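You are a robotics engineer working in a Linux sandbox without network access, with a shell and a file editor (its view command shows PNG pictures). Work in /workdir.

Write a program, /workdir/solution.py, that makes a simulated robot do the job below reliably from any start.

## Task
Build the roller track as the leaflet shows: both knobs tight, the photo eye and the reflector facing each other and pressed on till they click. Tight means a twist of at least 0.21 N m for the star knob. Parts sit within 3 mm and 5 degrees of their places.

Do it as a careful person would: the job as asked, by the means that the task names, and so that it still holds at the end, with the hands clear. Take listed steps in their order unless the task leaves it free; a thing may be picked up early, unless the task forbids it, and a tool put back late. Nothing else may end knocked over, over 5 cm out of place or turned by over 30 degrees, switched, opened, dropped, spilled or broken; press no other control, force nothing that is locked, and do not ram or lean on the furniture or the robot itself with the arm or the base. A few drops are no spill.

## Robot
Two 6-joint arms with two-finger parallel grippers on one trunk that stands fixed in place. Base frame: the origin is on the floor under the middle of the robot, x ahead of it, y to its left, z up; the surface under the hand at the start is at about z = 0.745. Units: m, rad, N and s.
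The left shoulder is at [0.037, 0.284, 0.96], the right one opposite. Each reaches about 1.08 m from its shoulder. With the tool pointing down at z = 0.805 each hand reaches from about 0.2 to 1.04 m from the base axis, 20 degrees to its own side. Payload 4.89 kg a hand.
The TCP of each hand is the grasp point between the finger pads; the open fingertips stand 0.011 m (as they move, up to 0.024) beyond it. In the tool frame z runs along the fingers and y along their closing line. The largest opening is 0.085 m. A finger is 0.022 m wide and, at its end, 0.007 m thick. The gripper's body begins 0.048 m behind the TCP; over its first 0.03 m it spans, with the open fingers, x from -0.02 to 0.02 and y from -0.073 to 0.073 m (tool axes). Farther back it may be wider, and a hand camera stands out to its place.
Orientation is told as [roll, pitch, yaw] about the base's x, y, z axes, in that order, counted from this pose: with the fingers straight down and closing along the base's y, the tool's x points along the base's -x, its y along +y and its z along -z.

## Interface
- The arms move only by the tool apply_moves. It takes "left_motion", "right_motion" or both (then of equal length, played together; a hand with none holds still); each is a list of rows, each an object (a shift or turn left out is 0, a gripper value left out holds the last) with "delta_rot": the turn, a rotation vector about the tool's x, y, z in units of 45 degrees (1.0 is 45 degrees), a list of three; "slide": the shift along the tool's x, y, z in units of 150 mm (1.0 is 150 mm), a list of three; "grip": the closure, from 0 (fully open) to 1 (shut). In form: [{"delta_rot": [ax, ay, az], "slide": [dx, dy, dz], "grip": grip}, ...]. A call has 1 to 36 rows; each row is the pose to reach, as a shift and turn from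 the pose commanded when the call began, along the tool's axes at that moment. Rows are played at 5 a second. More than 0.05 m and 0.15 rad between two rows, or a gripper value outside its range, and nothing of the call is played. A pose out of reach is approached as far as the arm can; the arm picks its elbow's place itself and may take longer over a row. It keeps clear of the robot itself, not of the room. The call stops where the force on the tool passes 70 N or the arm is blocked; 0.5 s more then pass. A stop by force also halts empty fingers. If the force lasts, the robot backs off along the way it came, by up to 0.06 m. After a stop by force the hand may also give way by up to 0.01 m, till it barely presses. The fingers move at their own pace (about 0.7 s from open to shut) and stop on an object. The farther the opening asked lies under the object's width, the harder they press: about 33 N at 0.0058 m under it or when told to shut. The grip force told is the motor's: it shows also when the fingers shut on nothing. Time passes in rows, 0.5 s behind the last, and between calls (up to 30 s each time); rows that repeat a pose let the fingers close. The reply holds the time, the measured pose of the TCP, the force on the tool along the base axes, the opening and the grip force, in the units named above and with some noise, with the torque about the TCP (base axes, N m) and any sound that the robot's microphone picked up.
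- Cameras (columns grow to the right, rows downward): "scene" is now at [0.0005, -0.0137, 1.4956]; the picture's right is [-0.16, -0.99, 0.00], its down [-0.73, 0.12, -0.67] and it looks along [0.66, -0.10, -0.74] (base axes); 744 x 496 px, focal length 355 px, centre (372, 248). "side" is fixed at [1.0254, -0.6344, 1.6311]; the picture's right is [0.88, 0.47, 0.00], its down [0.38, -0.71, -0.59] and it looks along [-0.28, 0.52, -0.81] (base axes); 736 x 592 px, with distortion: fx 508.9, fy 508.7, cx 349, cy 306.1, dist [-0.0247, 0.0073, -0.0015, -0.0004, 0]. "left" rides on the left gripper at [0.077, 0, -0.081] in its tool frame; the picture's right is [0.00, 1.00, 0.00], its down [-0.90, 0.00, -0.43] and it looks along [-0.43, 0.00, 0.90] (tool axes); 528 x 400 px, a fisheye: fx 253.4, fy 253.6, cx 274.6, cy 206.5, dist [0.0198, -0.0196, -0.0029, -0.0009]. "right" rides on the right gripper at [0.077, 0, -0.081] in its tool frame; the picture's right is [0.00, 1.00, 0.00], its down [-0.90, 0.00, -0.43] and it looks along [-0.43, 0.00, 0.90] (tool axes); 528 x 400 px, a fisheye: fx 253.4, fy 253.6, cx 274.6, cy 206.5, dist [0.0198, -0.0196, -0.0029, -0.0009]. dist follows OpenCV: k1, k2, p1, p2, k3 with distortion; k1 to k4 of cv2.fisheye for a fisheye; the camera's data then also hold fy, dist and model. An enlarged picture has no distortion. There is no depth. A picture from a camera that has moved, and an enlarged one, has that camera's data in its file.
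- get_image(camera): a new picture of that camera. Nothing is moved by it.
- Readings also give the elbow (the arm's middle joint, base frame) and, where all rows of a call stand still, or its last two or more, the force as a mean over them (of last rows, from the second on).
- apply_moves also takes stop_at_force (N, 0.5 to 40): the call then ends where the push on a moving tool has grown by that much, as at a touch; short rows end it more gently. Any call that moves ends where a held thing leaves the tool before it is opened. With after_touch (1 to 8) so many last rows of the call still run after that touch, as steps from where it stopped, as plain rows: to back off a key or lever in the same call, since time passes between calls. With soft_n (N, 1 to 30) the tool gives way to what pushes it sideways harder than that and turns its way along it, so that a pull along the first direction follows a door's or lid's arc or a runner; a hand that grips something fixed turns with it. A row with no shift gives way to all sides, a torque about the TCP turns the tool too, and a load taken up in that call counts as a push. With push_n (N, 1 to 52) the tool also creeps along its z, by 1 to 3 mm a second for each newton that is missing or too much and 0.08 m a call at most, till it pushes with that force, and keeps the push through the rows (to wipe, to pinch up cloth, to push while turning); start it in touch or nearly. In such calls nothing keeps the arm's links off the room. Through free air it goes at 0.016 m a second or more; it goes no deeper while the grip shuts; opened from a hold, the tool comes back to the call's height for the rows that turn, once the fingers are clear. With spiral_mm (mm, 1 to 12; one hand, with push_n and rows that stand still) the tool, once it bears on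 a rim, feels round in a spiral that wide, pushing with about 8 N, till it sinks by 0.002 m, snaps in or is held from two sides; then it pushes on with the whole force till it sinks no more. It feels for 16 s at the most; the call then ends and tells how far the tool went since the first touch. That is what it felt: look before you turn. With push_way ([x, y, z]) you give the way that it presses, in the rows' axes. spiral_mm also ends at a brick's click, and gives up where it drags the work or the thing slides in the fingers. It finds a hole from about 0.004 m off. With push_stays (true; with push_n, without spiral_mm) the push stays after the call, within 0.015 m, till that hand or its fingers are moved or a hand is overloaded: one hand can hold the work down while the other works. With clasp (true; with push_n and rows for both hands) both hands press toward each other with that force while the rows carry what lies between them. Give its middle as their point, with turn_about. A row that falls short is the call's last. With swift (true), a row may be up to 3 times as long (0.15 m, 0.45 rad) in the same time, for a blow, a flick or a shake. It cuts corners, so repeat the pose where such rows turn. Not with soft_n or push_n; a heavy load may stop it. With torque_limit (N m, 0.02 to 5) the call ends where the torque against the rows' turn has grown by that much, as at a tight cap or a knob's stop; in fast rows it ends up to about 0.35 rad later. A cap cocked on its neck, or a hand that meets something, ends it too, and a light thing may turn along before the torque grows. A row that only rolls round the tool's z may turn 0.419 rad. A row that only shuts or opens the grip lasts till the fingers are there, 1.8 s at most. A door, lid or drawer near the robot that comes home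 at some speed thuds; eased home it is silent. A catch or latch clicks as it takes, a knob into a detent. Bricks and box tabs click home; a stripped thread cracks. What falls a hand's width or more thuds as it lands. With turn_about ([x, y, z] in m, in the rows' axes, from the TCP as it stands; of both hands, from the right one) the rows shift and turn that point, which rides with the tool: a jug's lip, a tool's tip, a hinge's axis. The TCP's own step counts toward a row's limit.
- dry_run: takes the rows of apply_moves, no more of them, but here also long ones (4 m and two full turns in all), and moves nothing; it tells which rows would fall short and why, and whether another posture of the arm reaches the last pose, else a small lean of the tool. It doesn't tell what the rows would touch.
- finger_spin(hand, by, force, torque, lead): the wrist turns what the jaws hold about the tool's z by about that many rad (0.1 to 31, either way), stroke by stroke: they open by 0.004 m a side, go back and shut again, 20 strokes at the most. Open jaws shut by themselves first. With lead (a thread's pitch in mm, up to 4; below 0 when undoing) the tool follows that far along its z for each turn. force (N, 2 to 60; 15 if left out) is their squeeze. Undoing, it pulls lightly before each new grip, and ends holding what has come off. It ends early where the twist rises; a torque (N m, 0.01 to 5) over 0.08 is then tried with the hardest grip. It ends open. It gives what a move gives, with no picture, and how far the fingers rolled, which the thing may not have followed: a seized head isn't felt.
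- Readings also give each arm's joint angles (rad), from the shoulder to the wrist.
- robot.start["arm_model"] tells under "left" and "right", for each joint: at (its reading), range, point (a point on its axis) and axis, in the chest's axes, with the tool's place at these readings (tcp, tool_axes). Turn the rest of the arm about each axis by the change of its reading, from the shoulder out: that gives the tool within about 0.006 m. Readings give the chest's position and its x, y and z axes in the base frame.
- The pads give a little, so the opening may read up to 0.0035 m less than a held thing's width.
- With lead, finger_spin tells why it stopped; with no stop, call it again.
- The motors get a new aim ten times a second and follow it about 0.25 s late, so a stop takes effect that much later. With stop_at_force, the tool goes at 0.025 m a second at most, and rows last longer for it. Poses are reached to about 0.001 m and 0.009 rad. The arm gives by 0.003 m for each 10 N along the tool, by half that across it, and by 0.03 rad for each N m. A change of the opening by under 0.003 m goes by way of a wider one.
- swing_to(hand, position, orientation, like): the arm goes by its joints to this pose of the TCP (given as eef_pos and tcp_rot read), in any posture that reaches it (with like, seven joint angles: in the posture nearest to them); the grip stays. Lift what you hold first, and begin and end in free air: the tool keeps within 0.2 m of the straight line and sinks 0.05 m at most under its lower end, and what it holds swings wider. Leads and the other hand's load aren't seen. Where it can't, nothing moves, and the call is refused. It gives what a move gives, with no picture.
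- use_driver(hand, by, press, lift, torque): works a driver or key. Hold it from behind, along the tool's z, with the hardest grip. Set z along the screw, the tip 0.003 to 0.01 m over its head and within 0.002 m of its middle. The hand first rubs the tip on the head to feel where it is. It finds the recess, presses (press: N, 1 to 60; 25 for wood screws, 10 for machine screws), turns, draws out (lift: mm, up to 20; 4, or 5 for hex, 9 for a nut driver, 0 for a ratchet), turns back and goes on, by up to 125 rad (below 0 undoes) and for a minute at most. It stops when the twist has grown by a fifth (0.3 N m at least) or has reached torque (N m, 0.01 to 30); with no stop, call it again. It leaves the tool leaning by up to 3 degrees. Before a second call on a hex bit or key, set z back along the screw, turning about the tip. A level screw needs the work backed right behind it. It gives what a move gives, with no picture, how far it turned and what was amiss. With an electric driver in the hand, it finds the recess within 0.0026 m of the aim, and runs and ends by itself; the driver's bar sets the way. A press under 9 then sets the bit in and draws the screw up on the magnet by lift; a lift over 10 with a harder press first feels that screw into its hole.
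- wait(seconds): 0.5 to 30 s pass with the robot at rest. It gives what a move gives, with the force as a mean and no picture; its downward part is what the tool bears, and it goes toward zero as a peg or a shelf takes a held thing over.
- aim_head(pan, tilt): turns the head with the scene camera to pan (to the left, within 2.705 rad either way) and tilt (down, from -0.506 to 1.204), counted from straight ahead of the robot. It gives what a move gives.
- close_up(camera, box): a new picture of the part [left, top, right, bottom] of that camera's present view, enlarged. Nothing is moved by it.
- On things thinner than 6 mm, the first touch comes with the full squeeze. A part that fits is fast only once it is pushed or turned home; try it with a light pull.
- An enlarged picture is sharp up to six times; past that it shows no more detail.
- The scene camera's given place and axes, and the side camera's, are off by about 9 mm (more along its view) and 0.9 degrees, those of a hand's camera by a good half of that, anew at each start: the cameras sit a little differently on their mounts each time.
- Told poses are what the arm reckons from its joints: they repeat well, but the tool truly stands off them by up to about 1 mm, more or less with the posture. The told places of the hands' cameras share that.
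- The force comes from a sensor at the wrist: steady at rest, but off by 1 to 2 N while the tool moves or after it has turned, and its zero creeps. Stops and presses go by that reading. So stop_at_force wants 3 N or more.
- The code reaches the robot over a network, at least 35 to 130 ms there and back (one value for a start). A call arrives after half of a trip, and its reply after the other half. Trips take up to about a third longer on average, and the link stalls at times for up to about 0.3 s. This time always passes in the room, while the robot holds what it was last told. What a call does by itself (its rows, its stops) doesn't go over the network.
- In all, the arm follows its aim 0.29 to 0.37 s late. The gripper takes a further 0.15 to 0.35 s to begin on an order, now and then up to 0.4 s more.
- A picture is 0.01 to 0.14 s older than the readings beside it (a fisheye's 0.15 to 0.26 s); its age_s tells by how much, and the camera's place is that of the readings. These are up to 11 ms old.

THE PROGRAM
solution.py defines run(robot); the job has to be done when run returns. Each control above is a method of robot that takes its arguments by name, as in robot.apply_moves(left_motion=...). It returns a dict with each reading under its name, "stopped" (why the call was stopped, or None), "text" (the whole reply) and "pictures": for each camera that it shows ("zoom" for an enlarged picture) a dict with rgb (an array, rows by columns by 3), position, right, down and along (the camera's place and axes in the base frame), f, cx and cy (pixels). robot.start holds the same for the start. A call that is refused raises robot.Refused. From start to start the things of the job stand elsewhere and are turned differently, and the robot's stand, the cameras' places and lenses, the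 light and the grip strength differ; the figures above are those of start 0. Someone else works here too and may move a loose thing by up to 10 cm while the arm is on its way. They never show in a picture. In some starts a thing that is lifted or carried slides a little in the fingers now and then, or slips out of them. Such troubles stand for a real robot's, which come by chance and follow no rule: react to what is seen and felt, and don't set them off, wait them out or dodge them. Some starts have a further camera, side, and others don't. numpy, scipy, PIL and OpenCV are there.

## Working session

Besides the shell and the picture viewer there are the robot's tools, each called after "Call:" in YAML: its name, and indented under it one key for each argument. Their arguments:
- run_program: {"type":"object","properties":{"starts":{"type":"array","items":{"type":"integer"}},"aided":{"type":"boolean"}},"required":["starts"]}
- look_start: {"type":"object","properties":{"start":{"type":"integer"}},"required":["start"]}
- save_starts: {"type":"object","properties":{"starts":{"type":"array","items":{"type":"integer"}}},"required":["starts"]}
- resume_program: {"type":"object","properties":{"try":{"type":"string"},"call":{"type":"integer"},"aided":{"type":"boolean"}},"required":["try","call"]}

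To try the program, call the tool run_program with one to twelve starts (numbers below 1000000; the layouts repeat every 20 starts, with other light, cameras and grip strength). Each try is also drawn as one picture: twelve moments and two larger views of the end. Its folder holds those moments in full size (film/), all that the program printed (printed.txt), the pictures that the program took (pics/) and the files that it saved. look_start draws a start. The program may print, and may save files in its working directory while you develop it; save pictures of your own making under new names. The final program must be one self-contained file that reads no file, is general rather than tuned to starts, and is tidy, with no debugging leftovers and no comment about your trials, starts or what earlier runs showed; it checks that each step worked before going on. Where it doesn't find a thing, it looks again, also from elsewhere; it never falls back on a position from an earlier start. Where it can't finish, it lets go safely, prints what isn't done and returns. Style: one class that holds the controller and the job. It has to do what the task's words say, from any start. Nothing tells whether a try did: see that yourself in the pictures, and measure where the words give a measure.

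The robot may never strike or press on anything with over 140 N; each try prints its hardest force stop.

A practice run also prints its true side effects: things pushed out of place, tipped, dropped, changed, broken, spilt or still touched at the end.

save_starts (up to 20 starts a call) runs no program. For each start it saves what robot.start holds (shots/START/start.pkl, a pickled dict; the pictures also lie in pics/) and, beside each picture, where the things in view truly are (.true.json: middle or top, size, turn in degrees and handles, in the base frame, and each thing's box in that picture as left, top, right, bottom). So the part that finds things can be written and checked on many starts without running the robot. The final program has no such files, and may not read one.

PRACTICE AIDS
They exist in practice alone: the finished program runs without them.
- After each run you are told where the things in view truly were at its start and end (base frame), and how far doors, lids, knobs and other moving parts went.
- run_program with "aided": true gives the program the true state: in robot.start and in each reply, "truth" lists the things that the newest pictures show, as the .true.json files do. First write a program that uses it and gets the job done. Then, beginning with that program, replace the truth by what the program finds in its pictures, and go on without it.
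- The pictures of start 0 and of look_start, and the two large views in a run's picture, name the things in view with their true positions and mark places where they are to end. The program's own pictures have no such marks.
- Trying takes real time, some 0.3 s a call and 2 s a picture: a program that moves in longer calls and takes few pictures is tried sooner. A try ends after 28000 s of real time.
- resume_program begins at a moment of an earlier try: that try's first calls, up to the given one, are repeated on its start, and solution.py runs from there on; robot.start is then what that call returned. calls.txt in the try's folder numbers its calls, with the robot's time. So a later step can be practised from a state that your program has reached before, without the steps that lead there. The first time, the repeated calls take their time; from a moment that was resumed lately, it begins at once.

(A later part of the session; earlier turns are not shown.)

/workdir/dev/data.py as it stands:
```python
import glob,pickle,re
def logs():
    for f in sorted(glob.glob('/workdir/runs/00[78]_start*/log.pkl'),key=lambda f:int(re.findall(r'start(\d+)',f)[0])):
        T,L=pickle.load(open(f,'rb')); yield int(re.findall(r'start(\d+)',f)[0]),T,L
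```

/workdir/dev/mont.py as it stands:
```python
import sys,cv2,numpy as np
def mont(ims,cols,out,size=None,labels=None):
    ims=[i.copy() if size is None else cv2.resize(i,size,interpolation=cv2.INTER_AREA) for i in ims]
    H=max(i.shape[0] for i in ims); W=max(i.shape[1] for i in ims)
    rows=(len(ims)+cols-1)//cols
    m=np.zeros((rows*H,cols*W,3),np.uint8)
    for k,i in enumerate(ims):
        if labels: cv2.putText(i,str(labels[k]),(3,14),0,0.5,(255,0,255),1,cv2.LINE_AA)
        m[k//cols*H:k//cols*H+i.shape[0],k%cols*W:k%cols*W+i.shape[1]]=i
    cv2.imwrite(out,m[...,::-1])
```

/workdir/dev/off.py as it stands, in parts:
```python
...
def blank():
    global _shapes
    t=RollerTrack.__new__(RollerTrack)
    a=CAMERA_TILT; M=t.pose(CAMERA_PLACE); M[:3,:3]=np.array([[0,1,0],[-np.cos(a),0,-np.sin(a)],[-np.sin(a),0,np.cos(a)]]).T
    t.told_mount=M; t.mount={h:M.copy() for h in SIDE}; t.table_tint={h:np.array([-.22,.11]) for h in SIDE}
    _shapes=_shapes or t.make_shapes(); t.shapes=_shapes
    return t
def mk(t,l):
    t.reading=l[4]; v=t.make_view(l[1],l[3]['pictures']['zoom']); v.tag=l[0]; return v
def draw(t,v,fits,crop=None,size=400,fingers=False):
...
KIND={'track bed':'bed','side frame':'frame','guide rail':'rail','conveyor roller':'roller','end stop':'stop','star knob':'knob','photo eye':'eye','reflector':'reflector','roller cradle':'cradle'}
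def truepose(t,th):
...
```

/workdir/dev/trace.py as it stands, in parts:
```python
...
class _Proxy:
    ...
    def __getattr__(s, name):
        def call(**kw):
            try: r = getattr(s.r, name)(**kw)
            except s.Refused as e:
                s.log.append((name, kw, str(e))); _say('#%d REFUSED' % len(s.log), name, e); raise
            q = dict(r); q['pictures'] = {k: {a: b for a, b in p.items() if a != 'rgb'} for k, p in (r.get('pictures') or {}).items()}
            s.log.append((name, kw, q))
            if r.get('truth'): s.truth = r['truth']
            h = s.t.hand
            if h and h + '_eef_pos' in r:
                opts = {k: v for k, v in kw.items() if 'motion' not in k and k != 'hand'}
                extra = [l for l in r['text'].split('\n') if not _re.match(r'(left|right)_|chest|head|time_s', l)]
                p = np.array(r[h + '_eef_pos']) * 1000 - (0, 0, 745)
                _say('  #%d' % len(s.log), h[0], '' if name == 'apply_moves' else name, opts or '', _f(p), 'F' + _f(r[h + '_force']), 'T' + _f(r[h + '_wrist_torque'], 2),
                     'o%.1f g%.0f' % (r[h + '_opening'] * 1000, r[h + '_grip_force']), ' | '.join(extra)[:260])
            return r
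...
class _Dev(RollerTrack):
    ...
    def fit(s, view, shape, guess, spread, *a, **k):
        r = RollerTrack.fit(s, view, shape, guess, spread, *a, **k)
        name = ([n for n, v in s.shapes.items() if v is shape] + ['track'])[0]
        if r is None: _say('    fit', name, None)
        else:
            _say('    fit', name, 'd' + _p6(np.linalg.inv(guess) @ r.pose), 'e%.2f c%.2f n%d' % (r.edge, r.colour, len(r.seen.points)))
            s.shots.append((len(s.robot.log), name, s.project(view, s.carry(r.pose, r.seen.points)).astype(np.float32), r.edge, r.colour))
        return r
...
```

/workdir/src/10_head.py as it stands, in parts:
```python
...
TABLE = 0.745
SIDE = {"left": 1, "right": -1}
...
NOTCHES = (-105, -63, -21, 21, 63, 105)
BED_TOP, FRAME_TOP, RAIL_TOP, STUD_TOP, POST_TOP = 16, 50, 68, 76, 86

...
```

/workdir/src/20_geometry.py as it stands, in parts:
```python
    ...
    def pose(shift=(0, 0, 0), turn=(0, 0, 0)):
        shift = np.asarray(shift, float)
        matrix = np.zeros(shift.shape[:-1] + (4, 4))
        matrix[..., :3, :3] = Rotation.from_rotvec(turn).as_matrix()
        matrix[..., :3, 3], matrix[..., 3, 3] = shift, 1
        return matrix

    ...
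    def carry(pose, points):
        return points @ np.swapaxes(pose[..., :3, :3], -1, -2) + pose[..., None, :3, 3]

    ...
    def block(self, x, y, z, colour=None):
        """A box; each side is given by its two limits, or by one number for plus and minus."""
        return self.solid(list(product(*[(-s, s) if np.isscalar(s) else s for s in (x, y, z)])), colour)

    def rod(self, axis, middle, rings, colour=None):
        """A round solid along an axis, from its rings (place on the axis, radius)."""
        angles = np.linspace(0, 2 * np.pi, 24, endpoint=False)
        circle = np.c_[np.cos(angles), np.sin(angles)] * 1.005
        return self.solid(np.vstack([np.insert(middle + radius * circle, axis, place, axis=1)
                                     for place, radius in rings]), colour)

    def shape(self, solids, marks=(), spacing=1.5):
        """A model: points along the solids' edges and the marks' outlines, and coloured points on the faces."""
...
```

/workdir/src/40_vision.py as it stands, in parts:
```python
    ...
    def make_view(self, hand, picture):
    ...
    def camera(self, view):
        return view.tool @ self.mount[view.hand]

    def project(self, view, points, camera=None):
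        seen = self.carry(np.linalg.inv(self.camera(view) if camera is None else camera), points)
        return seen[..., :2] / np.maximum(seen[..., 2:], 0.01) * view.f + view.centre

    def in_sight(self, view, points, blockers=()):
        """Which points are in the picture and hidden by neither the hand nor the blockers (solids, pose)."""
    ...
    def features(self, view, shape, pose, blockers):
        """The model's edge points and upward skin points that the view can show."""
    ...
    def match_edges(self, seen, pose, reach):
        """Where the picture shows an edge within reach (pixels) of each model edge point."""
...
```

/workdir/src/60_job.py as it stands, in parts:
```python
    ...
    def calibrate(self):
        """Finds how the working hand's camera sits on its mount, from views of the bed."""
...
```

View /workdir/runs/010_start0/film.png

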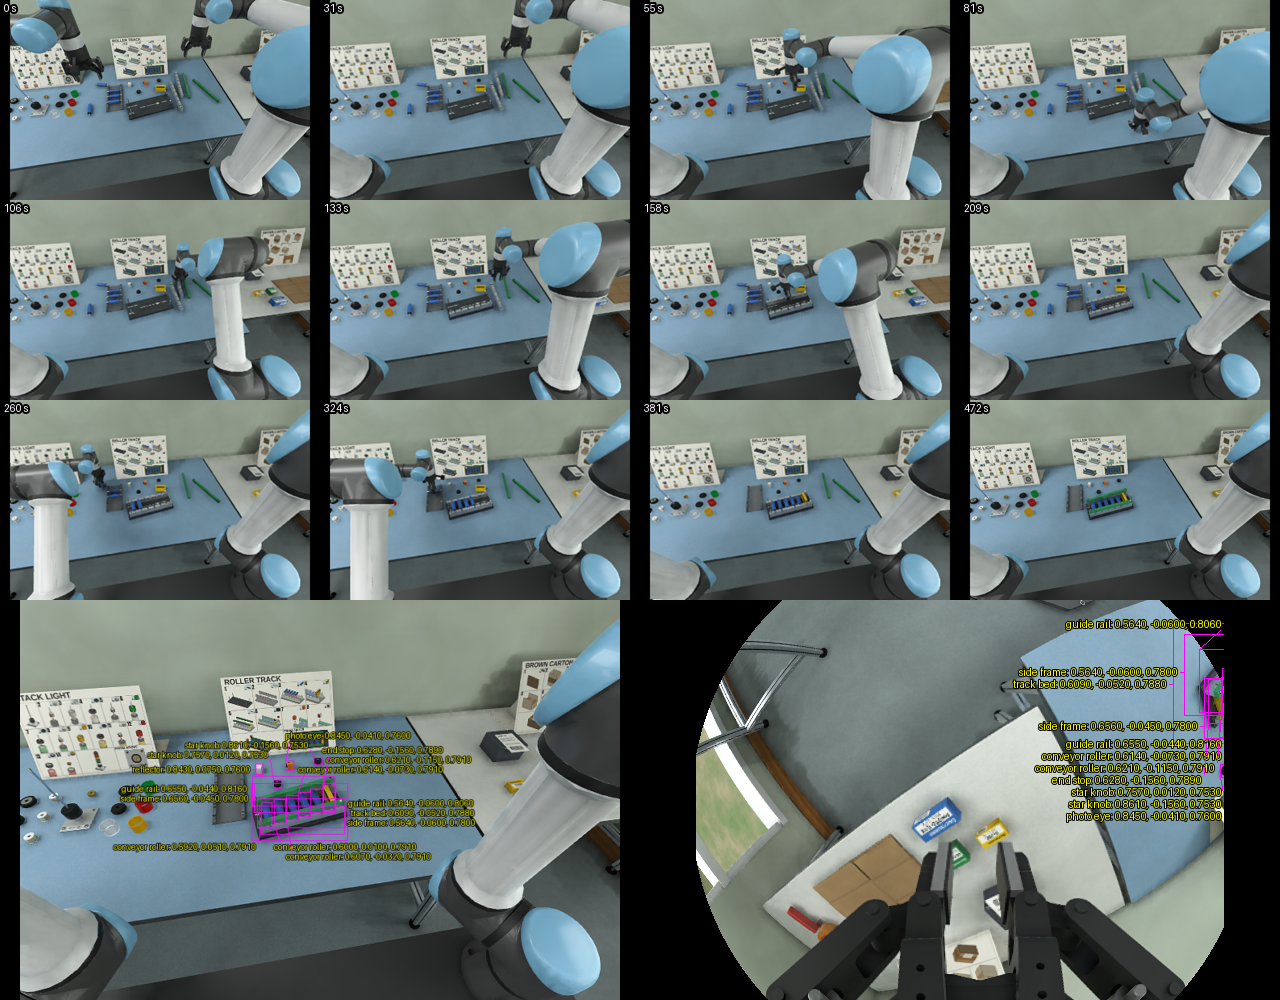

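```bash
cd /workdir && sed -i "s/r'(left|right)_|chest|head|time_s'/r'(left|right)[_ ]|chest|head|time_s'/" dev/trace.py && sed -E 's/(left|right) joints allow[^]]*\]//; s/: the force on the tool changed.*//' runs/010_start0/dev.txt | awk '/^plan stop/{f=1} f' | cut -c1-170; grep -m1 -o 'stopped in row.*' runs/010_start0/dev.txt
cat > dev/shots.py <<'E'
"""shots.py run_dir first_call last_call [names] -> /tmp/m.png of fit overlays"""
import sys,pickle,glob,cv2,numpy as np
sys.path.insert(0,'/workdir/dev'); from mont import mont
def load(run):
    st,log,shots=pickle.load(open(run+'/log.pkl','rb'))
    files=sorted(glob.glob(run+'/pics/*_zoom.png'),key=lambda f:int(f.split('/')[-1].split('_')[0]))
    calls=[i+1 for i,l in enumerate(log) if l[0]=='close_up']
    return st,log,shots,dict(zip(calls,files))
if __name__=='__main__':
    run=glob.glob('/workdir/runs/'+sys.argv[1]+'*')[0]; st,log,shots,pic=load(run)
    want=[c for c in pic if any((int(a.split('-')[0])<=c<=int(a.split('-')[-1])) for a in sys.argv[2].split(','))]
    size=int(sys.argv[3]) if len(sys.argv)>3 else 528; ims=[]
    for c in want:
        im=cv2.resize(cv2.imread(pic[c])[...,::-1].copy(),(size,size),interpolation=cv2.INTER_CUBIC if size>528 else cv2.INTER_AREA); k=size/528
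        for j,s in enumerate([s for s in shots if s[0]==c][:16]):
            if len(sys.argv)>4: break
            for u in (s[2]+.5)*k-.5: cv2.circle(im,(int(u[0]*16),int(u[1]*16)),10,[(255,0,0),(255,255,0),(255,0,255)][j%3],-1,cv2.LINE_AA,4)
        ims.append(im)
    mont(ims,min(len(ims),1600//size),'/tmp/m.png',labels=want)
E
```

```text
plan stop left (755.0 -151.0 745.0)(0.00 0.00 80.00) (8.0 0.0 52.8)(0.00 180.00 0.00) 0.034 0.09727263380133981 False
> pick   t=344
  #171 l   (756.1 -143.4 132.9) F(0.6 0.0 1.6) T(-0.06 0.13 -0.02) o34.4 g0 
    fit stop d(-0.1 0.9 -0.7)(0.17 0.03 -0.26) e0.75 c0.82 n338
  #173 l   (755.4 -143.0 87.3) F(0.7 0.3 1.9) T(-0.09 0.14 -0.02) o34.4 g0 
  #174 l  {'stop_at_force': 8} (755.2 -143.1 52.0) F(0.5 -0.4 0.7) T(0.05 0.07 -0.01) o34.4 g0 
  #175 l   (755.2 -143.1 52.2) F(0.9 -0.4 0.6) T(0.07 0.12 -0.01) o19.6 g33 
  #176 l   (755.5 -143.0 82.4) F(0.0 -0.2 -1.4) T(0.06 0.00 -0.03) o19.6 g33 
  #177 l   (635.1 -155.1 109.3) F(-0.1 -0.2 -2.7) T(0.09 -0.08 0.01) o19.6 g32 
    fit stop d(-0.5 0.3 -1.1)(-0.38 0.09 -0.03) e0.77 c0.90 n312
    fit bed d(-0.4 -0.7 -0.7)(0.13 0.08 0.07) e0.57 c0.97 n259
  #179 l   (635.1 -155.9 109.1) F(-0.1 0.0 -2.1) T(0.06 -0.06 0.00) o19.6 g33 
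    fit stop d(0.0 -0.0 -0.0)(-0.01 -0.02 0.01) e0.77 c0.90 n312
    fit bed d(-0.3 0.2 -0.0)(0.04 0.00 0.06) e0.57 c0.96 n257
  #181 l   (635.1 -155.9 109.1) F(-0.3 0.2 -2.4) T(0.01 -0.10 0.00) o19.6 g33 
held (0.3 -0.1 1.2)(0.12 0.01 -0.02) goal (635.4 -155.1 814.6)(-15.09 178.61 0.71)
  #182 l  {'stop_at_force': 8} (635.6 -154.7 73.6) F(-0.2 -0.7 -0.8) T(0.09 -0.04 0.00) o19.6 g33 
  #183 l  {'stop_at_force': 6} (636.0 -154.9 70.5) F(-0.6 0.2 0.1) T(-0.02 -0.03 -0.01) o19.6 g33  | stopped in row 6 (left hand)
  #184 l   (636.0 -154.9 70.6) F(-0.8 0.0 -0.4) T(0.00 -0.11 -0.01) o26.8 g0 
  #185 l   (636.1 -154.9 140.1) F(-0.1 0.4 -1.4) T(-0.05 -0.02 -0.02) o26.8 g0 
    fit stop d(-0.5 -0.0 1.4)(-0.10 1.21 -0.14) e0.73 c0.97 n307
plan rail right (779.0 -355.0 745.0)(0.00 0.00 -6.00) (-42.0 0.0 28.4)(0.00 180.00 0.00) 0.03 0.001272633801339726 False
> pick   t=373
  #187 l   (437.4 629.0 394.3) F(-0.1 1.1 -0.7) T(-0.14 -0.01 -0.02) o26.8 g0 
  #188 l   (399.5 778.9 405.5) F(0.0 -0.4 -0.2) T(0.05 0.00 -0.01) o26.8 g0 
  #189 r   (737.8 -352.8 165.3) F(-0.7 0.7 1.4) T(-0.11 -0.11 -0.01) o30.4 g0 
  #190 r   (736.7 -351.9 167.7) F(-0.7 0.1 0.6) T(-0.03 -0.12 0.00) o30.4 g0 
  #191 r   (737.1 -350.8 168.6) F(-0.1 0.6 0.6) T(-0.11 -0.03 -0.02) o30.4 g0 
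    fit rail d(0.2 0.1 -1.0)(0.00 0.12 0.15) e0.73 c1.00 n256
  #193 r   (737.2 -350.8 62.0) F(-0.3 0.4 0.5) T(-0.07 -0.05 -0.01) o30.4 g0 
  #194 r  {'stop_at_force': 8} (737.2 -350.9 26.9) F(0.4 0.0 0.0) T(0.00 0.06 0.01) o30.4 g0 
  #195 r   (737.1 -350.9 27.1) F(0.5 0.2 0.2) T(-0.04 0.09 0.01) o16.0 g33 
  #196 r   (737.0 -350.9 57.3) F(0.1 0.2 -1.0) T(-0.04 0.05 0.00) o16.0 g33 
  #197 r   (557.2 -19.0 119.8) F(-0.4 0.8 0.2) T(-0.09 -0.12 0.05) o16.0 g33 
    fit rail d(0.8 -0.9 0.8)(0.07 -0.32 -0.04) e0.71 c1.00 n159
    fit bed d(0.4 -3.7 2.5)(-0.07 -0.07 -0.25) e0.51 c0.40 n134
  #199 r   (554.1 -19.4 121.8) F(-1.1 1.6 0.9) T(-0.20 -0.21 0.04) o16.0 g33 
    fit rail d(-0.1 0.1 -0.7)(-0.01 0.33 0.05) e0.72 c1.00 n159
    fit bed d(0.1 2.7 -0.7)(-0.07 0.00 0.37) e0.74 c0.04 n121
  #201 r   (557.5 -18.7 121.4) F(-1.0 1.1 0.6) T(-0.14 -0.18 0.04) o16.0 g32 
held (-1.0 0.5 -0.5)(0.06 -0.02 -0.01) goal (556.5 -18.8 822.2)(115.74 137.42 1.05)
  #202 r  {'stop_at_force': 6} (556.2 -18.9 98.2) F(0.0 0.2 0.0) T(0.01 0.01 0.01) o16.0 g33 
  #204 r  {'stop_at_force': 8} (556.8 -18.7 81.0) F(-0.6 0.3 -1.5) T(-0.01 -0.08 0.00) o16.0 g33 
  #205 r  {'stop_at_force': 6} (556.7 -18.6 78.9) F(-0.7 -0.6 0.8) T(-0.09 -0.06 -0.04) o16.0 g33  | stopped in row 5 (right hand)
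  #206 r   (556.6 -18.6 79.0) F(-0.1 -0.3 0.1) T(0.03 -0.02 -0.01) o23.2 g0 
  #207 r   (556.8 -19.4 148.8) F(0.6 -0.4 -0.5) T(0.07 0.08 -0.02) o23.2 g0 
    fit rail d(0.1 0.4 4.8)(0.01 -0.30 0.09) e0.82 c1.00 n176
plan rail right (699.0 -483.0 745.0)(-0.00 -0.00 -158.00) (-42.0 0.0 28.4)(0.00 180.00 0.00) 0.03 -0.09872736619866028 False
> pick   t=422
  #209 r   (736.8 -468.0 167.8) F(-0.3 0.8 0.9) T(-0.11 -0.07 0.01) o30.0 g0 
  #210 r   (736.8 -468.0 167.8) F(-0.4 0.5 1.3) T(-0.08 -0.08 0.01) o30.0 g0 
  #211 r   (737.8 -468.2 168.0) F(-0.6 0.5 0.8) T(-0.08 -0.11 0.01) o30.0 g0 
    fit rail d(0.5 -0.2 -0.7)(0.00 0.04 0.53) e0.72 c1.00 n258
  #213 r   (737.1 -467.1 62.3) F(-0.1 0.4 1.5) T(-0.05 -0.06 0.02) o30.0 g0 
  #214 r  {'stop_at_force': 8} (736.4 -467.0 27.2) F(-0.1 0.0 0.1) T(0.01 -0.01 0.00) o30.0 g0 
  #215 r   (736.4 -467.0 27.3) F(-0.3 0.3 -0.6) T(-0.03 -0.06 0.00) o16.0 g34 
  #216 r   (737.0 -467.1 57.1) F(-0.2 0.4 -1.2) T(-0.05 -0.04 0.00) o16.0 g33 
  #217 r   (647.7 -4.9 122.4) F(0.5 -0.3 -1.2) T(0.08 0.11 -0.03) o16.0 g33 
    fit rail d(0.6 -0.9 0.2)(0.08 -0.11 -0.17) e0.69 c1.00 n161
    fit bed d(-0.5 -1.1 -2.6)(-0.09 0.22 -0.36) e0.70 c0.09 n90
  #219 r   (648.1 -4.1 119.9) F(0.3 -0.2 -1.0) T(0.06 0.09 -0.03) o16.0 g33 
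  #220 r   (647.1 -3.9 119.8) F(0.5 -0.3 -1.5) T(0.08 0.10 -0.02) o16.0 g33 
    fit rail d(0.1 0.0 0.5)(0.01 0.23 -0.05) e0.68 c1.00 n159
    fit bed d(-0.0 -0.3 -0.7)(-0.05 0.07 0.13) e0.68 c0.07 n85
  #222 r   (647.1 -3.9 118.6) F(-0.3 -0.5 -1.7) T(0.10 -0.01 -0.02) o16.0 g33 
held (0.2 0.5 -1.0)(-0.21 -0.27 0.01) goal (646.5 -4.3 819.4)(116.18 137.44 0.61)
  #223 r  {'stop_at_force': 6} (647.0 -4.5 96.7) F(1.0 0.7 2.5) T(-0.42 0.08 0.02) o16.0 g33 
  #225 r  {'stop_at_force': 8} (646.9 -4.5 86.8) F(0.1 0.6 1.5) T(-0.21 -0.04 0.00) o16.0 g33  | stopped in row 6 (right hand)
  #226 r  {'stop_at_force': 6} (646.9 -4.5 86.8) F(0.0 -0.1 0.5) T(0.05 -0.01 0.00) o16.0 g33  | stopped in row 4 (right hand)
  #227 r   (646.9 -4.6 86.8) F(-0.3 0.1 0.3) T(-0.01 -0.04 -0.01) o23.2 g0 
  #228 r   (647.4 -5.1 156.4) F(0.2 0.3 0.0) T(-0.04 0.03 -0.01) o23.2 g0 
  #229 r   (647.3 -4.9 156.4) F(0.5 0.4 -0.4) T(-0.05 0.07 0.00) o23.2 g0 
    fit rail d(-1.5 2.6 8.6)(-0.00 2.26 0.59) e0.74 c1.00 n186
  #231 r   (410.9 -753.0 401.6) F(0.9 -0.8 -0.4) T(0.12 0.17 -0.03) o23.2 g0 
  #232 r   (402.2 -780.6 403.8) F(0.6 -0.3 -1.3) T(0.04 0.12 -0.04) o23.2 g0 
  #233 r   (400.3 -781.0 404.6) F(0.8 -1.1 -0.5) T(0.18 0.14 -0.03) o23.2 g0 
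real 455 s cpu 21 s calls 233
stopped in row 6 (right hand): the force on the tool changed by as much as was asked; the commanded pose now lies on the row's line, as far along as the tool got
```

```bash
cd /workdir
sed -i 's/= 16, 50, 68, 76, 86/= 18, 52, 70, 78, 86/' src/10_head.py && sed -i 's/ - 0.034$/ - 0.0328/' src/20_geometry.py
cat >> dev/off.py <<'E'
from shots import load
class Replay:
    """views of a dev run, by call number"""
    def __init__(s,run):
        s.dir=glob.glob('/workdir/runs/'+run+'*')[0]; s.start,s.log,s.shots,s.pic=load(s.dir)
    def reading(s,c):
        for l in s.log[:c][::-1]:
            if isinstance(l[2],dict) and 'left_eef_pos' in l[2]: return l[2]
        return s.start
    def view(s,t,c):
        t.reading=s.reading(c); p=dict(s.log[c-1][2]['pictures']['zoom']); p['rgb']=cv2.imread(s.pic[c])[...,::-1]
        return t.make_view(s.log[c-1][1]['camera'],p)
def f(v,n=1): return '(' + ' '.join('%.*f' % (n, x) for x in np.ravel(v)) + ')'
def p6(T): return f(T[:3, 3] * 1000) + f(np.degrees(Rotation.from_matrix(T[:3, :3]).as_rotvec()), 2)
def recal(t,hand,views):
    it=iter(views); t.hand=hand; t.travel=lambda *a,**k:None; t.look=lambda b:next(it); t.calibrate(); del t.travel,t.look
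E
cat > /tmp/a.py <<'E'
exec(open('/workdir/dev/off.py').read())
t=blank(); R=Replay('010_start0'); t.bed=t.pose((.609,-.052,TABLE),(0,0,np.radians(-80)))
cs=list(R.pic)
for h,c in (('left',cs[:4]),('right',cs[4:8])):
    recal(t,h,[R.view(t,k) for k in c]); print(h,p6(np.linalg.inv(t.told_mount)@t.mount[h]),p6(t.bed))
pickle.dump((t.mount,t.bed),open('/tmp/cal0b.pkl','wb'))
L=pickle.load(open('runs/006_start0/log.pkl','rb')); ims=[]
for i in range(9):
    v=mk(t,L[i]); r=t.fit(v,t.shapes['bed'],t.bed,(4,4,3,.5,.5,1)); print(i,v.tag,v.hand,r and p6(np.linalg.inv(t.bed)@r.pose),r and r.edge)
    if i in (4,5,6,7,8,3): ims.append(draw(t,v,[r],None,528))
mont(ims,3,'/tmp/m.png')
# pose errors of free moves
for c,l in enumerate(R.log[:60]):
    if l[0]=='apply_moves':
        h=[k for k in l[1] if 'motion' in k][0][:-7]
        if c<22: print(c+1,h,l[2][h+'_tcp_rot'],len(l[1][h+'_motion']))
E
python3 /tmp/a.py
```

```text
left (-1.5 -0.7 2.4)(-0.07 0.21 0.14) (608.8 -52.3 745.0)(0.00 0.00 -80.47)
right (-3.2 -1.8 -4.6)(-0.22 0.26 -0.15) (609.3 -52.6 745.0)(0.00 0.00 -80.50)
0 bed right (-0.4 -0.1 0.5)(-0.05 0.18 0.06) 0.6340927
1 bed right (-0.3 0.1 0.3)(-0.09 0.15 0.01) 0.6411568
2 bed right (-0.6 0.0 0.7)(-0.02 0.11 -0.02) 0.67422587
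3 bed right (-0.1 -0.4 -0.0)(0.10 0.05 -0.04) 0.65896004
4 bed right (-0.2 -0.1 0.4)(-0.06 0.15 0.06) 0.6434257
5 bed right (0.3 -0.3 0.1)(0.00 0.06 0.07) 0.649488
6 bed right (-0.1 -0.2 -0.1)(0.12 0.17 0.05) 0.6564087
7 post right (-0.2 1.3 -1.9)(-0.21 -0.19 -0.11) 0.5319279
8 post right (0.4 1.8 -0.6)(0.18 -0.01 -0.01) 0.646439
1 left [0.0, 0.002, 0.002] 15
3 left [0.0, 0.002, 0.002] 12
5 left [-0.002, 0.002, 1.497] 23
7 left [0.002, 0.0, -1.501] 36
8 left [0.002, 0.0, -1.501] 2
10 left [-0.004, 0.002, 0.494] 36
11 left [0.002, -0.003, 0.595] 7
12 left [0.002, -0.003, 0.595] 3
13 right [0.0, 0.0, 0.0] 21
15 right [0.0, 0.0, 0.0] 12
17 right [-0.002, 0.003, 1.499] 23
19 right [-0.001, 0.002, -1.5] 36
20 right [-0.001, 0.002, -1.5] 2
22 right [-0.004, -0.002, 0.0] 27
```

View /tmp/m.png

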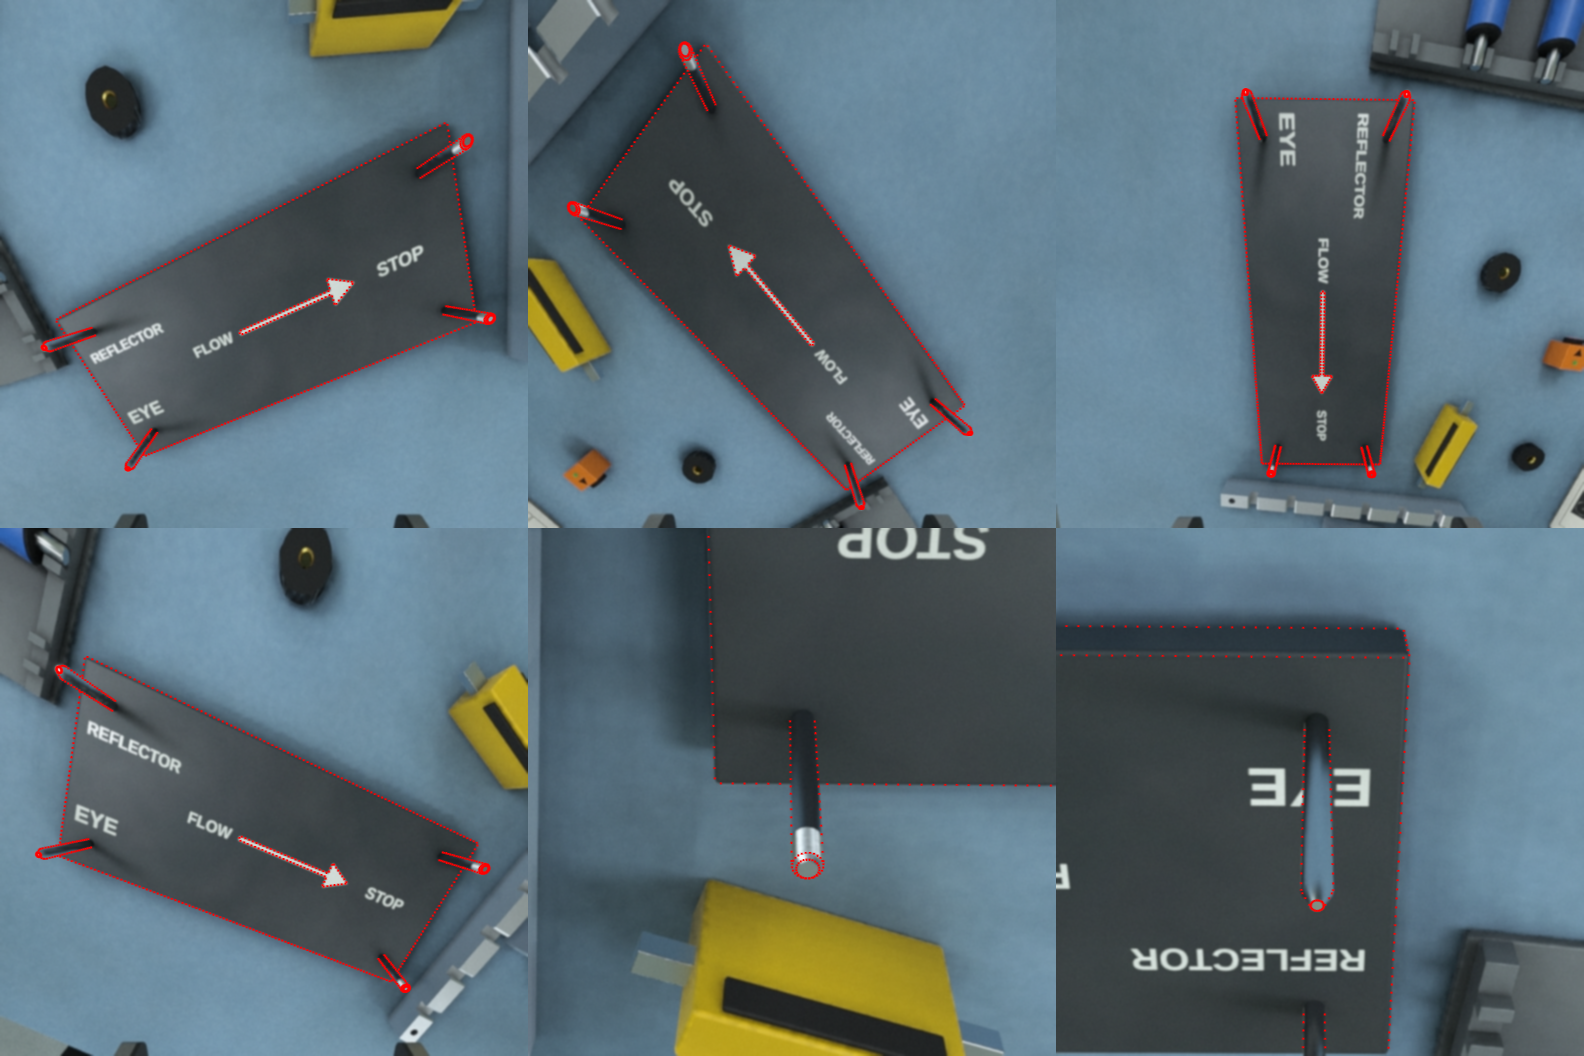

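```bash
cd /workdir && cat > dev/geo.py <<'E'
"""fit shape parameters (mm) over many views.  obs: list of (view, pose, blockers, sigma6)"""
from scipy.spatial import cKDTree
def geofit(t,make,p0,obs,iters=4,prior=1.5):
    names=list(p0); p=np.array([p0[n] for n in names],float); pi=p.copy()
    steps=[np.zeros(6) for o in obs]
    for it in range(iters):
        S=make(dict(zip(names,p))); D=[]
        tree=cKDTree(np.c_[S.edges[:,0],S.edges[:,2]*1e-3+S.edges[:,3]*1e-3])
        for k in range(len(p)):
            for h in (0.02,-0.02):
                q=p.copy(); q[k]+=h; E=make(dict(zip(names,q))).edges
                d,i=cKDTree(E[:,0]).query(S.edges[:,0]); dd=(E[i,0]-S.edges[:,0])/h; dd[d>0.06e-3]=0
                if (d>0.06e-3).mean()<0.01: break
            D.append(dd)
        D=np.array(D); tree=cKDTree(S.edges[:,0])
        n=len(p)+6*len(obs); A=np.zeros((n,n)); b=np.zeros(n); rs=[]
        A[:len(p),:len(p)]+=np.eye(len(p))/prior**2; b[:len(p)]+=(p-pi)/prior**2
        for j,(v,P,bl,sig) in enumerate(obs):
            sig=np.r_[np.array(sig[:3])*1e-3,np.radians(sig[3:])]
            mv=lambda s:P@t.pose(s[...,:3]*sig[:3],s[...,3:]*sig[3:])
            T=mv(steps[j]); seen=t.features(v,S,T,bl); idx=tree.query(seen.points)[1]
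            found,nor,w=t.match_edges(seen,T,3 if it<2 else 2)
            off=((t.project(v,t.carry(mv(steps[j]+np.vstack([np.zeros(6),1e-3*np.eye(6)])),seen.points))-found)*nor).sum(-1)
            Jp=np.array([(((t.project(v,t.carry(T,seen.points+d[idx]*.01))-found)*nor).sum(-1)-off[0])/.01 for d in D])
            J=np.vstack([Jp,(off[1:]-off[0])/1e-3]); W=w/(1+(off[0]/1.2)**2)**2
            ii=np.r_[np.arange(len(p)),len(p)+6*j+np.arange(6)]
            A[np.ix_(ii,ii)]+=(J*W)@J.T; b[ii]+=(J*W)@off[0]
            A[ii[-6:],ii[-6:]]+=1; b[ii[-6:]]+=steps[j]; rs.append(np.average(np.abs(off[0]),weights=w+1e-9))
        x=-np.linalg.solve(A,b); p=p+x[:len(p)]
        for j in range(len(obs)): steps[j]=steps[j]+x[len(p)+6*j:][:6]
    sd=np.sqrt(np.diag(np.linalg.inv(A)))
    print(' '.join('%s=%.2f(%.2f)'%(a,b,c) for a,b,c in zip(names,p,sd)),'res %.2f'%np.mean(rs))
    poses=[P@t.pose(s[:3]*np.array(sig[:3])*1e-3,s[3:]*np.radians(sig[3:])) for (v,P,bl,sig),s in zip(obs,steps)]
    return make(dict(zip(names,p))),poses
def ring(x, y, z, radius): return [(x + radius * np.cos(a), y + radius * np.sin(a), z) for a in np.arange(16) * np.pi / 8]
E
cat > /tmp/a.py <<'E'
exec(open('/workdir/dev/off.py').read()); exec(open('/workdir/dev/geo.py').read())
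t=blank(); R=Replay('010_start0'); t.mount,t.bed=pickle.load(open('/tmp/cal0b.pkl','rb'))
L=pickle.load(open('runs/006_start0/log.pkl','rb'))
views=[mk(t,L[i]) for i in range(9)]+[R.view(t,k) for k in list(R.pic)[:8]]
obs=[(v,t.fit(v,t.shapes['bed'],t.bed,(4,4,3,.5,.5,1)).pose,[],(1.5,1.5,1.5,.3,.3,.3)) for v in views]
def make(p):
    posts=[t.rod(2,(-p['px'],y),((18,p['pr']),(p['pz']-p['pc'],p['pr']),(p['pz'],p['pt']))) for y in (-p['py'],p['py'])]
    studs=[t.rod(2,(p['sx'],y),((18,p['sr']),(p['sz']-1,p['sr']),(p['sz'],p['st']))) for y in (-p['sy'],p['sy'])]
    a=[(x,y,18) for x,y in ((p['a0'],p['aw']),(p['a1'],p['aw']),(p['a1'],p['ah']),(p['a2'],0),(p['a1'],-p['ah']),(p['a1'],-p['aw']),(p['a0'],-p['aw']))]
    return t.shape([t.block(149.8,p['by'],(p['b0'],18),'dark')]+posts+studs,[a],3)
S,P=geofit(t,make,dict(px=128,py=46,pz=86,pc=5,pr=3,pt=1.2,sx=128,sy=46,sz=78,sr=3,st=2.2,a0=-23,a1=52,a2=70,aw=1.6,ah=10,by=64.8,b0=0),obs,6)
for p in P: print(p6(np.linalg.inv(t.bed)@p),end=' ')
E
python3 /tmp/a.py
```

```text
px=128.32(0.10) py=46.06(0.04) pz=85.98(0.19) pc=4.41(0.28) pr=2.77(0.02) pt=1.30(0.02) sx=128.16(0.12) sy=46.20(0.05) sz=77.21(0.22) sr=2.87(0.03) st=2.34(0.03) a0=-23.57(0.25) a1=51.93(0.11) a2=70.54(0.26) aw=1.64(0.03) ah=10.50(0.16) by=64.83(0.02) b0=0.19(0.38) res 0.38
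(-0.2 -0.0 0.3)(-0.18 0.41 0.05) (-0.2 0.1 0.1)(-0.14 0.22 0.03) (-0.4 0.0 0.3)(0.03 0.19 -0.01) (0.2 -0.4 -0.0)(0.19 0.17 -0.05) (-0.1 -0.0 0.2)(-0.07 0.18 0.09) (0.4 -0.3 -0.2)(-0.06 0.24 0.09) (-0.0 -0.2 -0.1)(0.18 0.24 0.05) (-0.3 0.8 -1.0)(-0.34 -0.32 -0.17) (0.5 1.4 0.3)(0.45 0.15 -0.04) (-0.5 -0.5 0.6)(0.04 0.18 0.07) (0.0 -0.8 0.5)(-0.23 -0.11 0.01) (-0.5 -0.4 -0.1)(-0.04 0.23 0.04) (-0.3 -0.2 -0.1)(0.03 0.09 0.03) (0.1 -0.1 0.3)(0.04 0.18 0.05) (-0.2 0.1 -0.4)(0.22 -0.11 -0.24) (-0.0 0.1 0.0)(0.04 0.13 0.03) (0.2 0.1 -0.3)(-0.01 0.28 0.03) 
```

```bash
cd /workdir && cat > /tmp/a.py <<'E'
exec(open('/workdir/dev/off.py').read()); exec(open('/workdir/dev/geo.py').read())
from data import logs
t=blank(); R=Replay('010_start0'); t.mount,t.bed=pickle.load(open('/tmp/cal0b.pkl','rb'))
L=pickle.load(open('runs/006_start0/log.pkl','rb'))
import json
T0=R.start['truth']
obs={k:[] for k in t.shapes}
def add(v,k,P,sp=(6,6,3,.5,.5,5)):
    r=t.fit(v,t.shapes[k],P,sp,(),P)
    if r and r.edge>.5 and len(r.seen.points)>80: obs[k].append((v,r.pose,[],(2,2,2,.4,.4 if k!='roller' else 2,2))); return r
for i in range(9,29):
    v=mk(t,L[i])
    for th in T0:
        k=KIND.get(th['name'])
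        if k and k!='bed':
            P=truepose(t,th); c=t.camera(v)
            if np.linalg.norm(c[:3,3]-P[:3,3])<.26 and t.in_sight(v,P[None,:3,3])[0]: add(v,k,P)
n=0
for s,T,LL in logs():
    n+=1
    if n>5: break
    t2=blank(); bed=[x for x in T if x['name']=='track bed'][0]; t2.bed=truepose(t2,bed)
    for h in SIDE: recal(t2,h,[mk(t2,l) for l in LL if l[0]=='cal' and l[1]==h])
    for l in LL:
        k=KIND.get(l[0])
        if k:
            v=mk(t2,l); v.tool=v.tool; cam=t2.camera(v); real=v.tool; 
            th=min([x for x in T if x['name']==l[0]],key=lambda x:np.hypot(x['centre'][0]+.04-real[0,3],x['centre'][1]-real[1,3]))
            v.tool=cam@np.linalg.inv(t.mount[v.hand]); add(v,k,truepose(t,th))
print({k:len(o) for k,o in obs.items()})
for k in obs:
    for o in obs[k]: o[0].ridges=None; o[0].colours={c:m.astype(np.float16) for c,m in o[0].colours.items()}
pickle.dump({k:[(vars(o[0]),)+o[1:] for o in v[:16]] for k,v in obs.items()},open('/tmp/obs.pkl','wb'))
ims=[]
for k in ('stop','knob','eye','reflector','roller','cradle'):
    for o in obs[k][:2]:
        r=Record(pose=o[1],seen=t.features(o[0],t.shapes[k],o[1],[])); ims.append(draw(t,o[0],[r],1.25,400))
mont(ims,4,'/tmp/m.png')
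E
python3 /tmp/a.py
```

```text
{'bed': 0, 'frame': 10, 'rail': 10, 'roller': 30, 'stop': 8, 'knob': 12, 'eye': 6, 'reflector': 5, 'cradle': 0}
```

View /tmp/m.png

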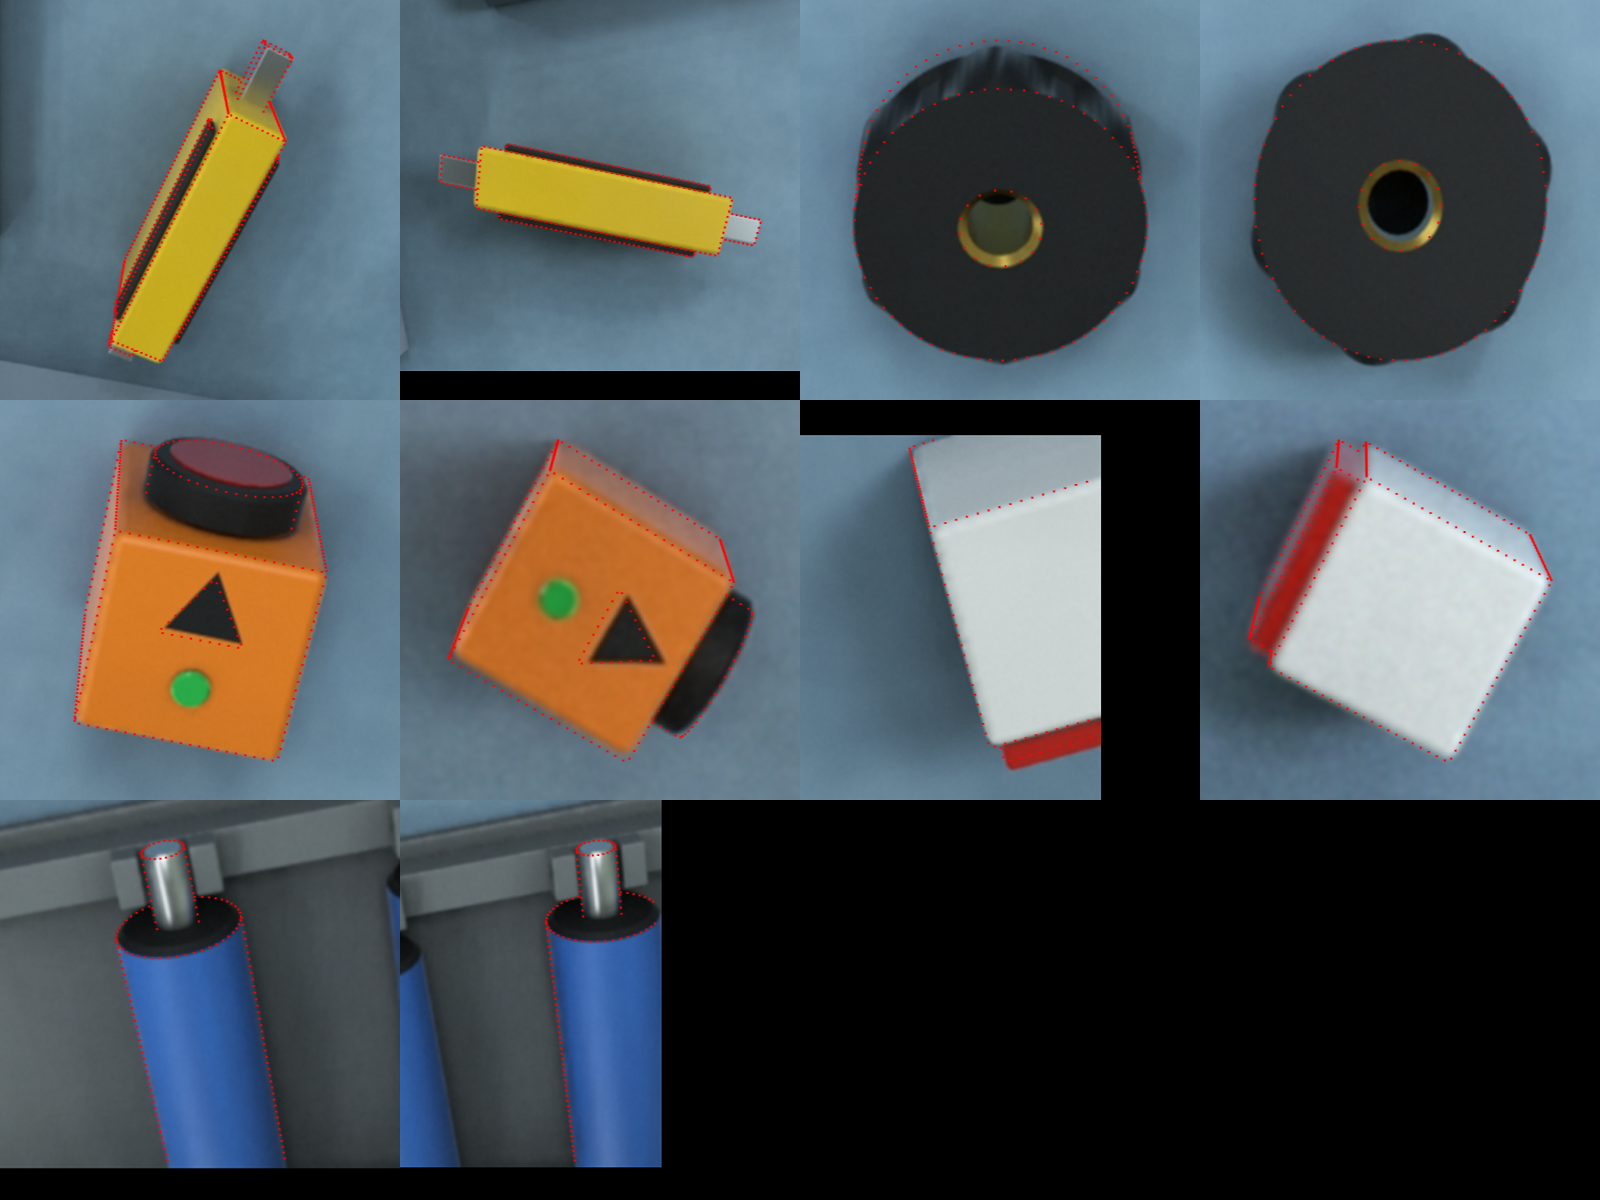

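```bash
cd /workdir && cat > /tmp/a.py <<'E'
exec(open('/workdir/dev/off.py').read()); exec(open('/workdir/dev/geo.py').read())
t=blank(); t.mount,t.bed=pickle.load(open('/tmp/cal0b.pkl','rb'))
O={k:[(Record(**o[0]),)+o[1:] for o in v] for k,v in pickle.load(open('/tmp/obs.pkl','rb')).items()}
B=t.block; Rd=t.rod
geofit(t,lambda p:t.shape([B(p['x'],p['y'],(0,52),'yellow'),B(52,p['s'],(p['s0'],p['s1'])),B(p['bx'],p['by'],(p['b0'],p['b1']))]),dict(x=36,y=8,s=4,s0=22,s1=30,bx=30,by=10,b0=39,b1=47),O['stop'],6,3)
geofit(t,lambda p:t.shape([Rd(2,(0,0),((p['z0'],p['r0']),(16,15.1)),'black')],[ring(0,0,16,p['b'])]),dict(z0=3,r0=15,b=4.3),O['knob'],6,3)
geofit(t,lambda p:t.shape([B(p['x'],p['y'],(0,30),'orange'),Rd(0,(0,p['lz']),((10.9,p['lr']),(p['lx'],p['lr'])))],[[(p['t0'],-p['tw'],30),(p['t1'],0,30),(p['t0'],p['tw'],30)]],1),dict(x=11,y=11,lz=18,lr=8,lx=16,t0=1.5,t1=8,tw=4.2),O['eye'],6,3)
geofit(t,lambda p:t.shape([B(p['x'],p['y'],(0,30),'light'),B((10.7,p['rx']),p['ry'],(p['r0'],p['r1']),'red')],spacing=1),dict(x=11,y=11,rx=14,ry=10,r0=3,r1=27),O['reflector'],6,3)
geofit(t,lambda p:t.shape([Rd(0,(0,0),((-p['x'],p['r']),(p['x'],p['r'])),'blue'),Rd(0,(0,0),((-52,p['a']),(52,p['a'])))]),dict(x=36,r=12,a=4),O['roller'],6,3)
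geofit(t,lambda p:t.shape([B(140,p['y'],(0,18),'green')],[ring(x,0,18,p['r']) for x in (-p['h'],p['h'])],2.5),dict(y=8,r=3.7,h=128),O['rail'],6,3)
E
python3 /tmp/a.py; python3 dev/shots.py 010 51,88,178,198,200,218 528
```

```text
x=36.28(0.04) y=8.04(0.01) s=3.79(0.02) s0=24.69(0.40) s1=32.09(0.15) bx=29.77(0.05) by=9.94(0.02) b0=40.66(0.22) b1=50.70(0.12) res 0.38
z0=3.90(0.18) r0=15.12(0.03) b=4.42(0.02) res 0.44
x=10.92(0.05) y=10.96(0.04) lz=17.31(0.18) lr=8.27(0.05) lx=15.99(0.07) t0=1.72(0.05) t1=9.04(0.12) tw=4.22(0.07) res 0.46
x=10.97(0.05) y=10.92(0.05) rx=13.99(0.07) ry=9.78(0.06) r0=0.75(0.92) r1=29.43(0.16) res 0.31
x=35.91(0.02) r=12.00(0.01) a=3.89(0.02) res 0.36
y=8.02(0.02) r=3.72(0.04) h=128.19(0.08) res 0.18
```

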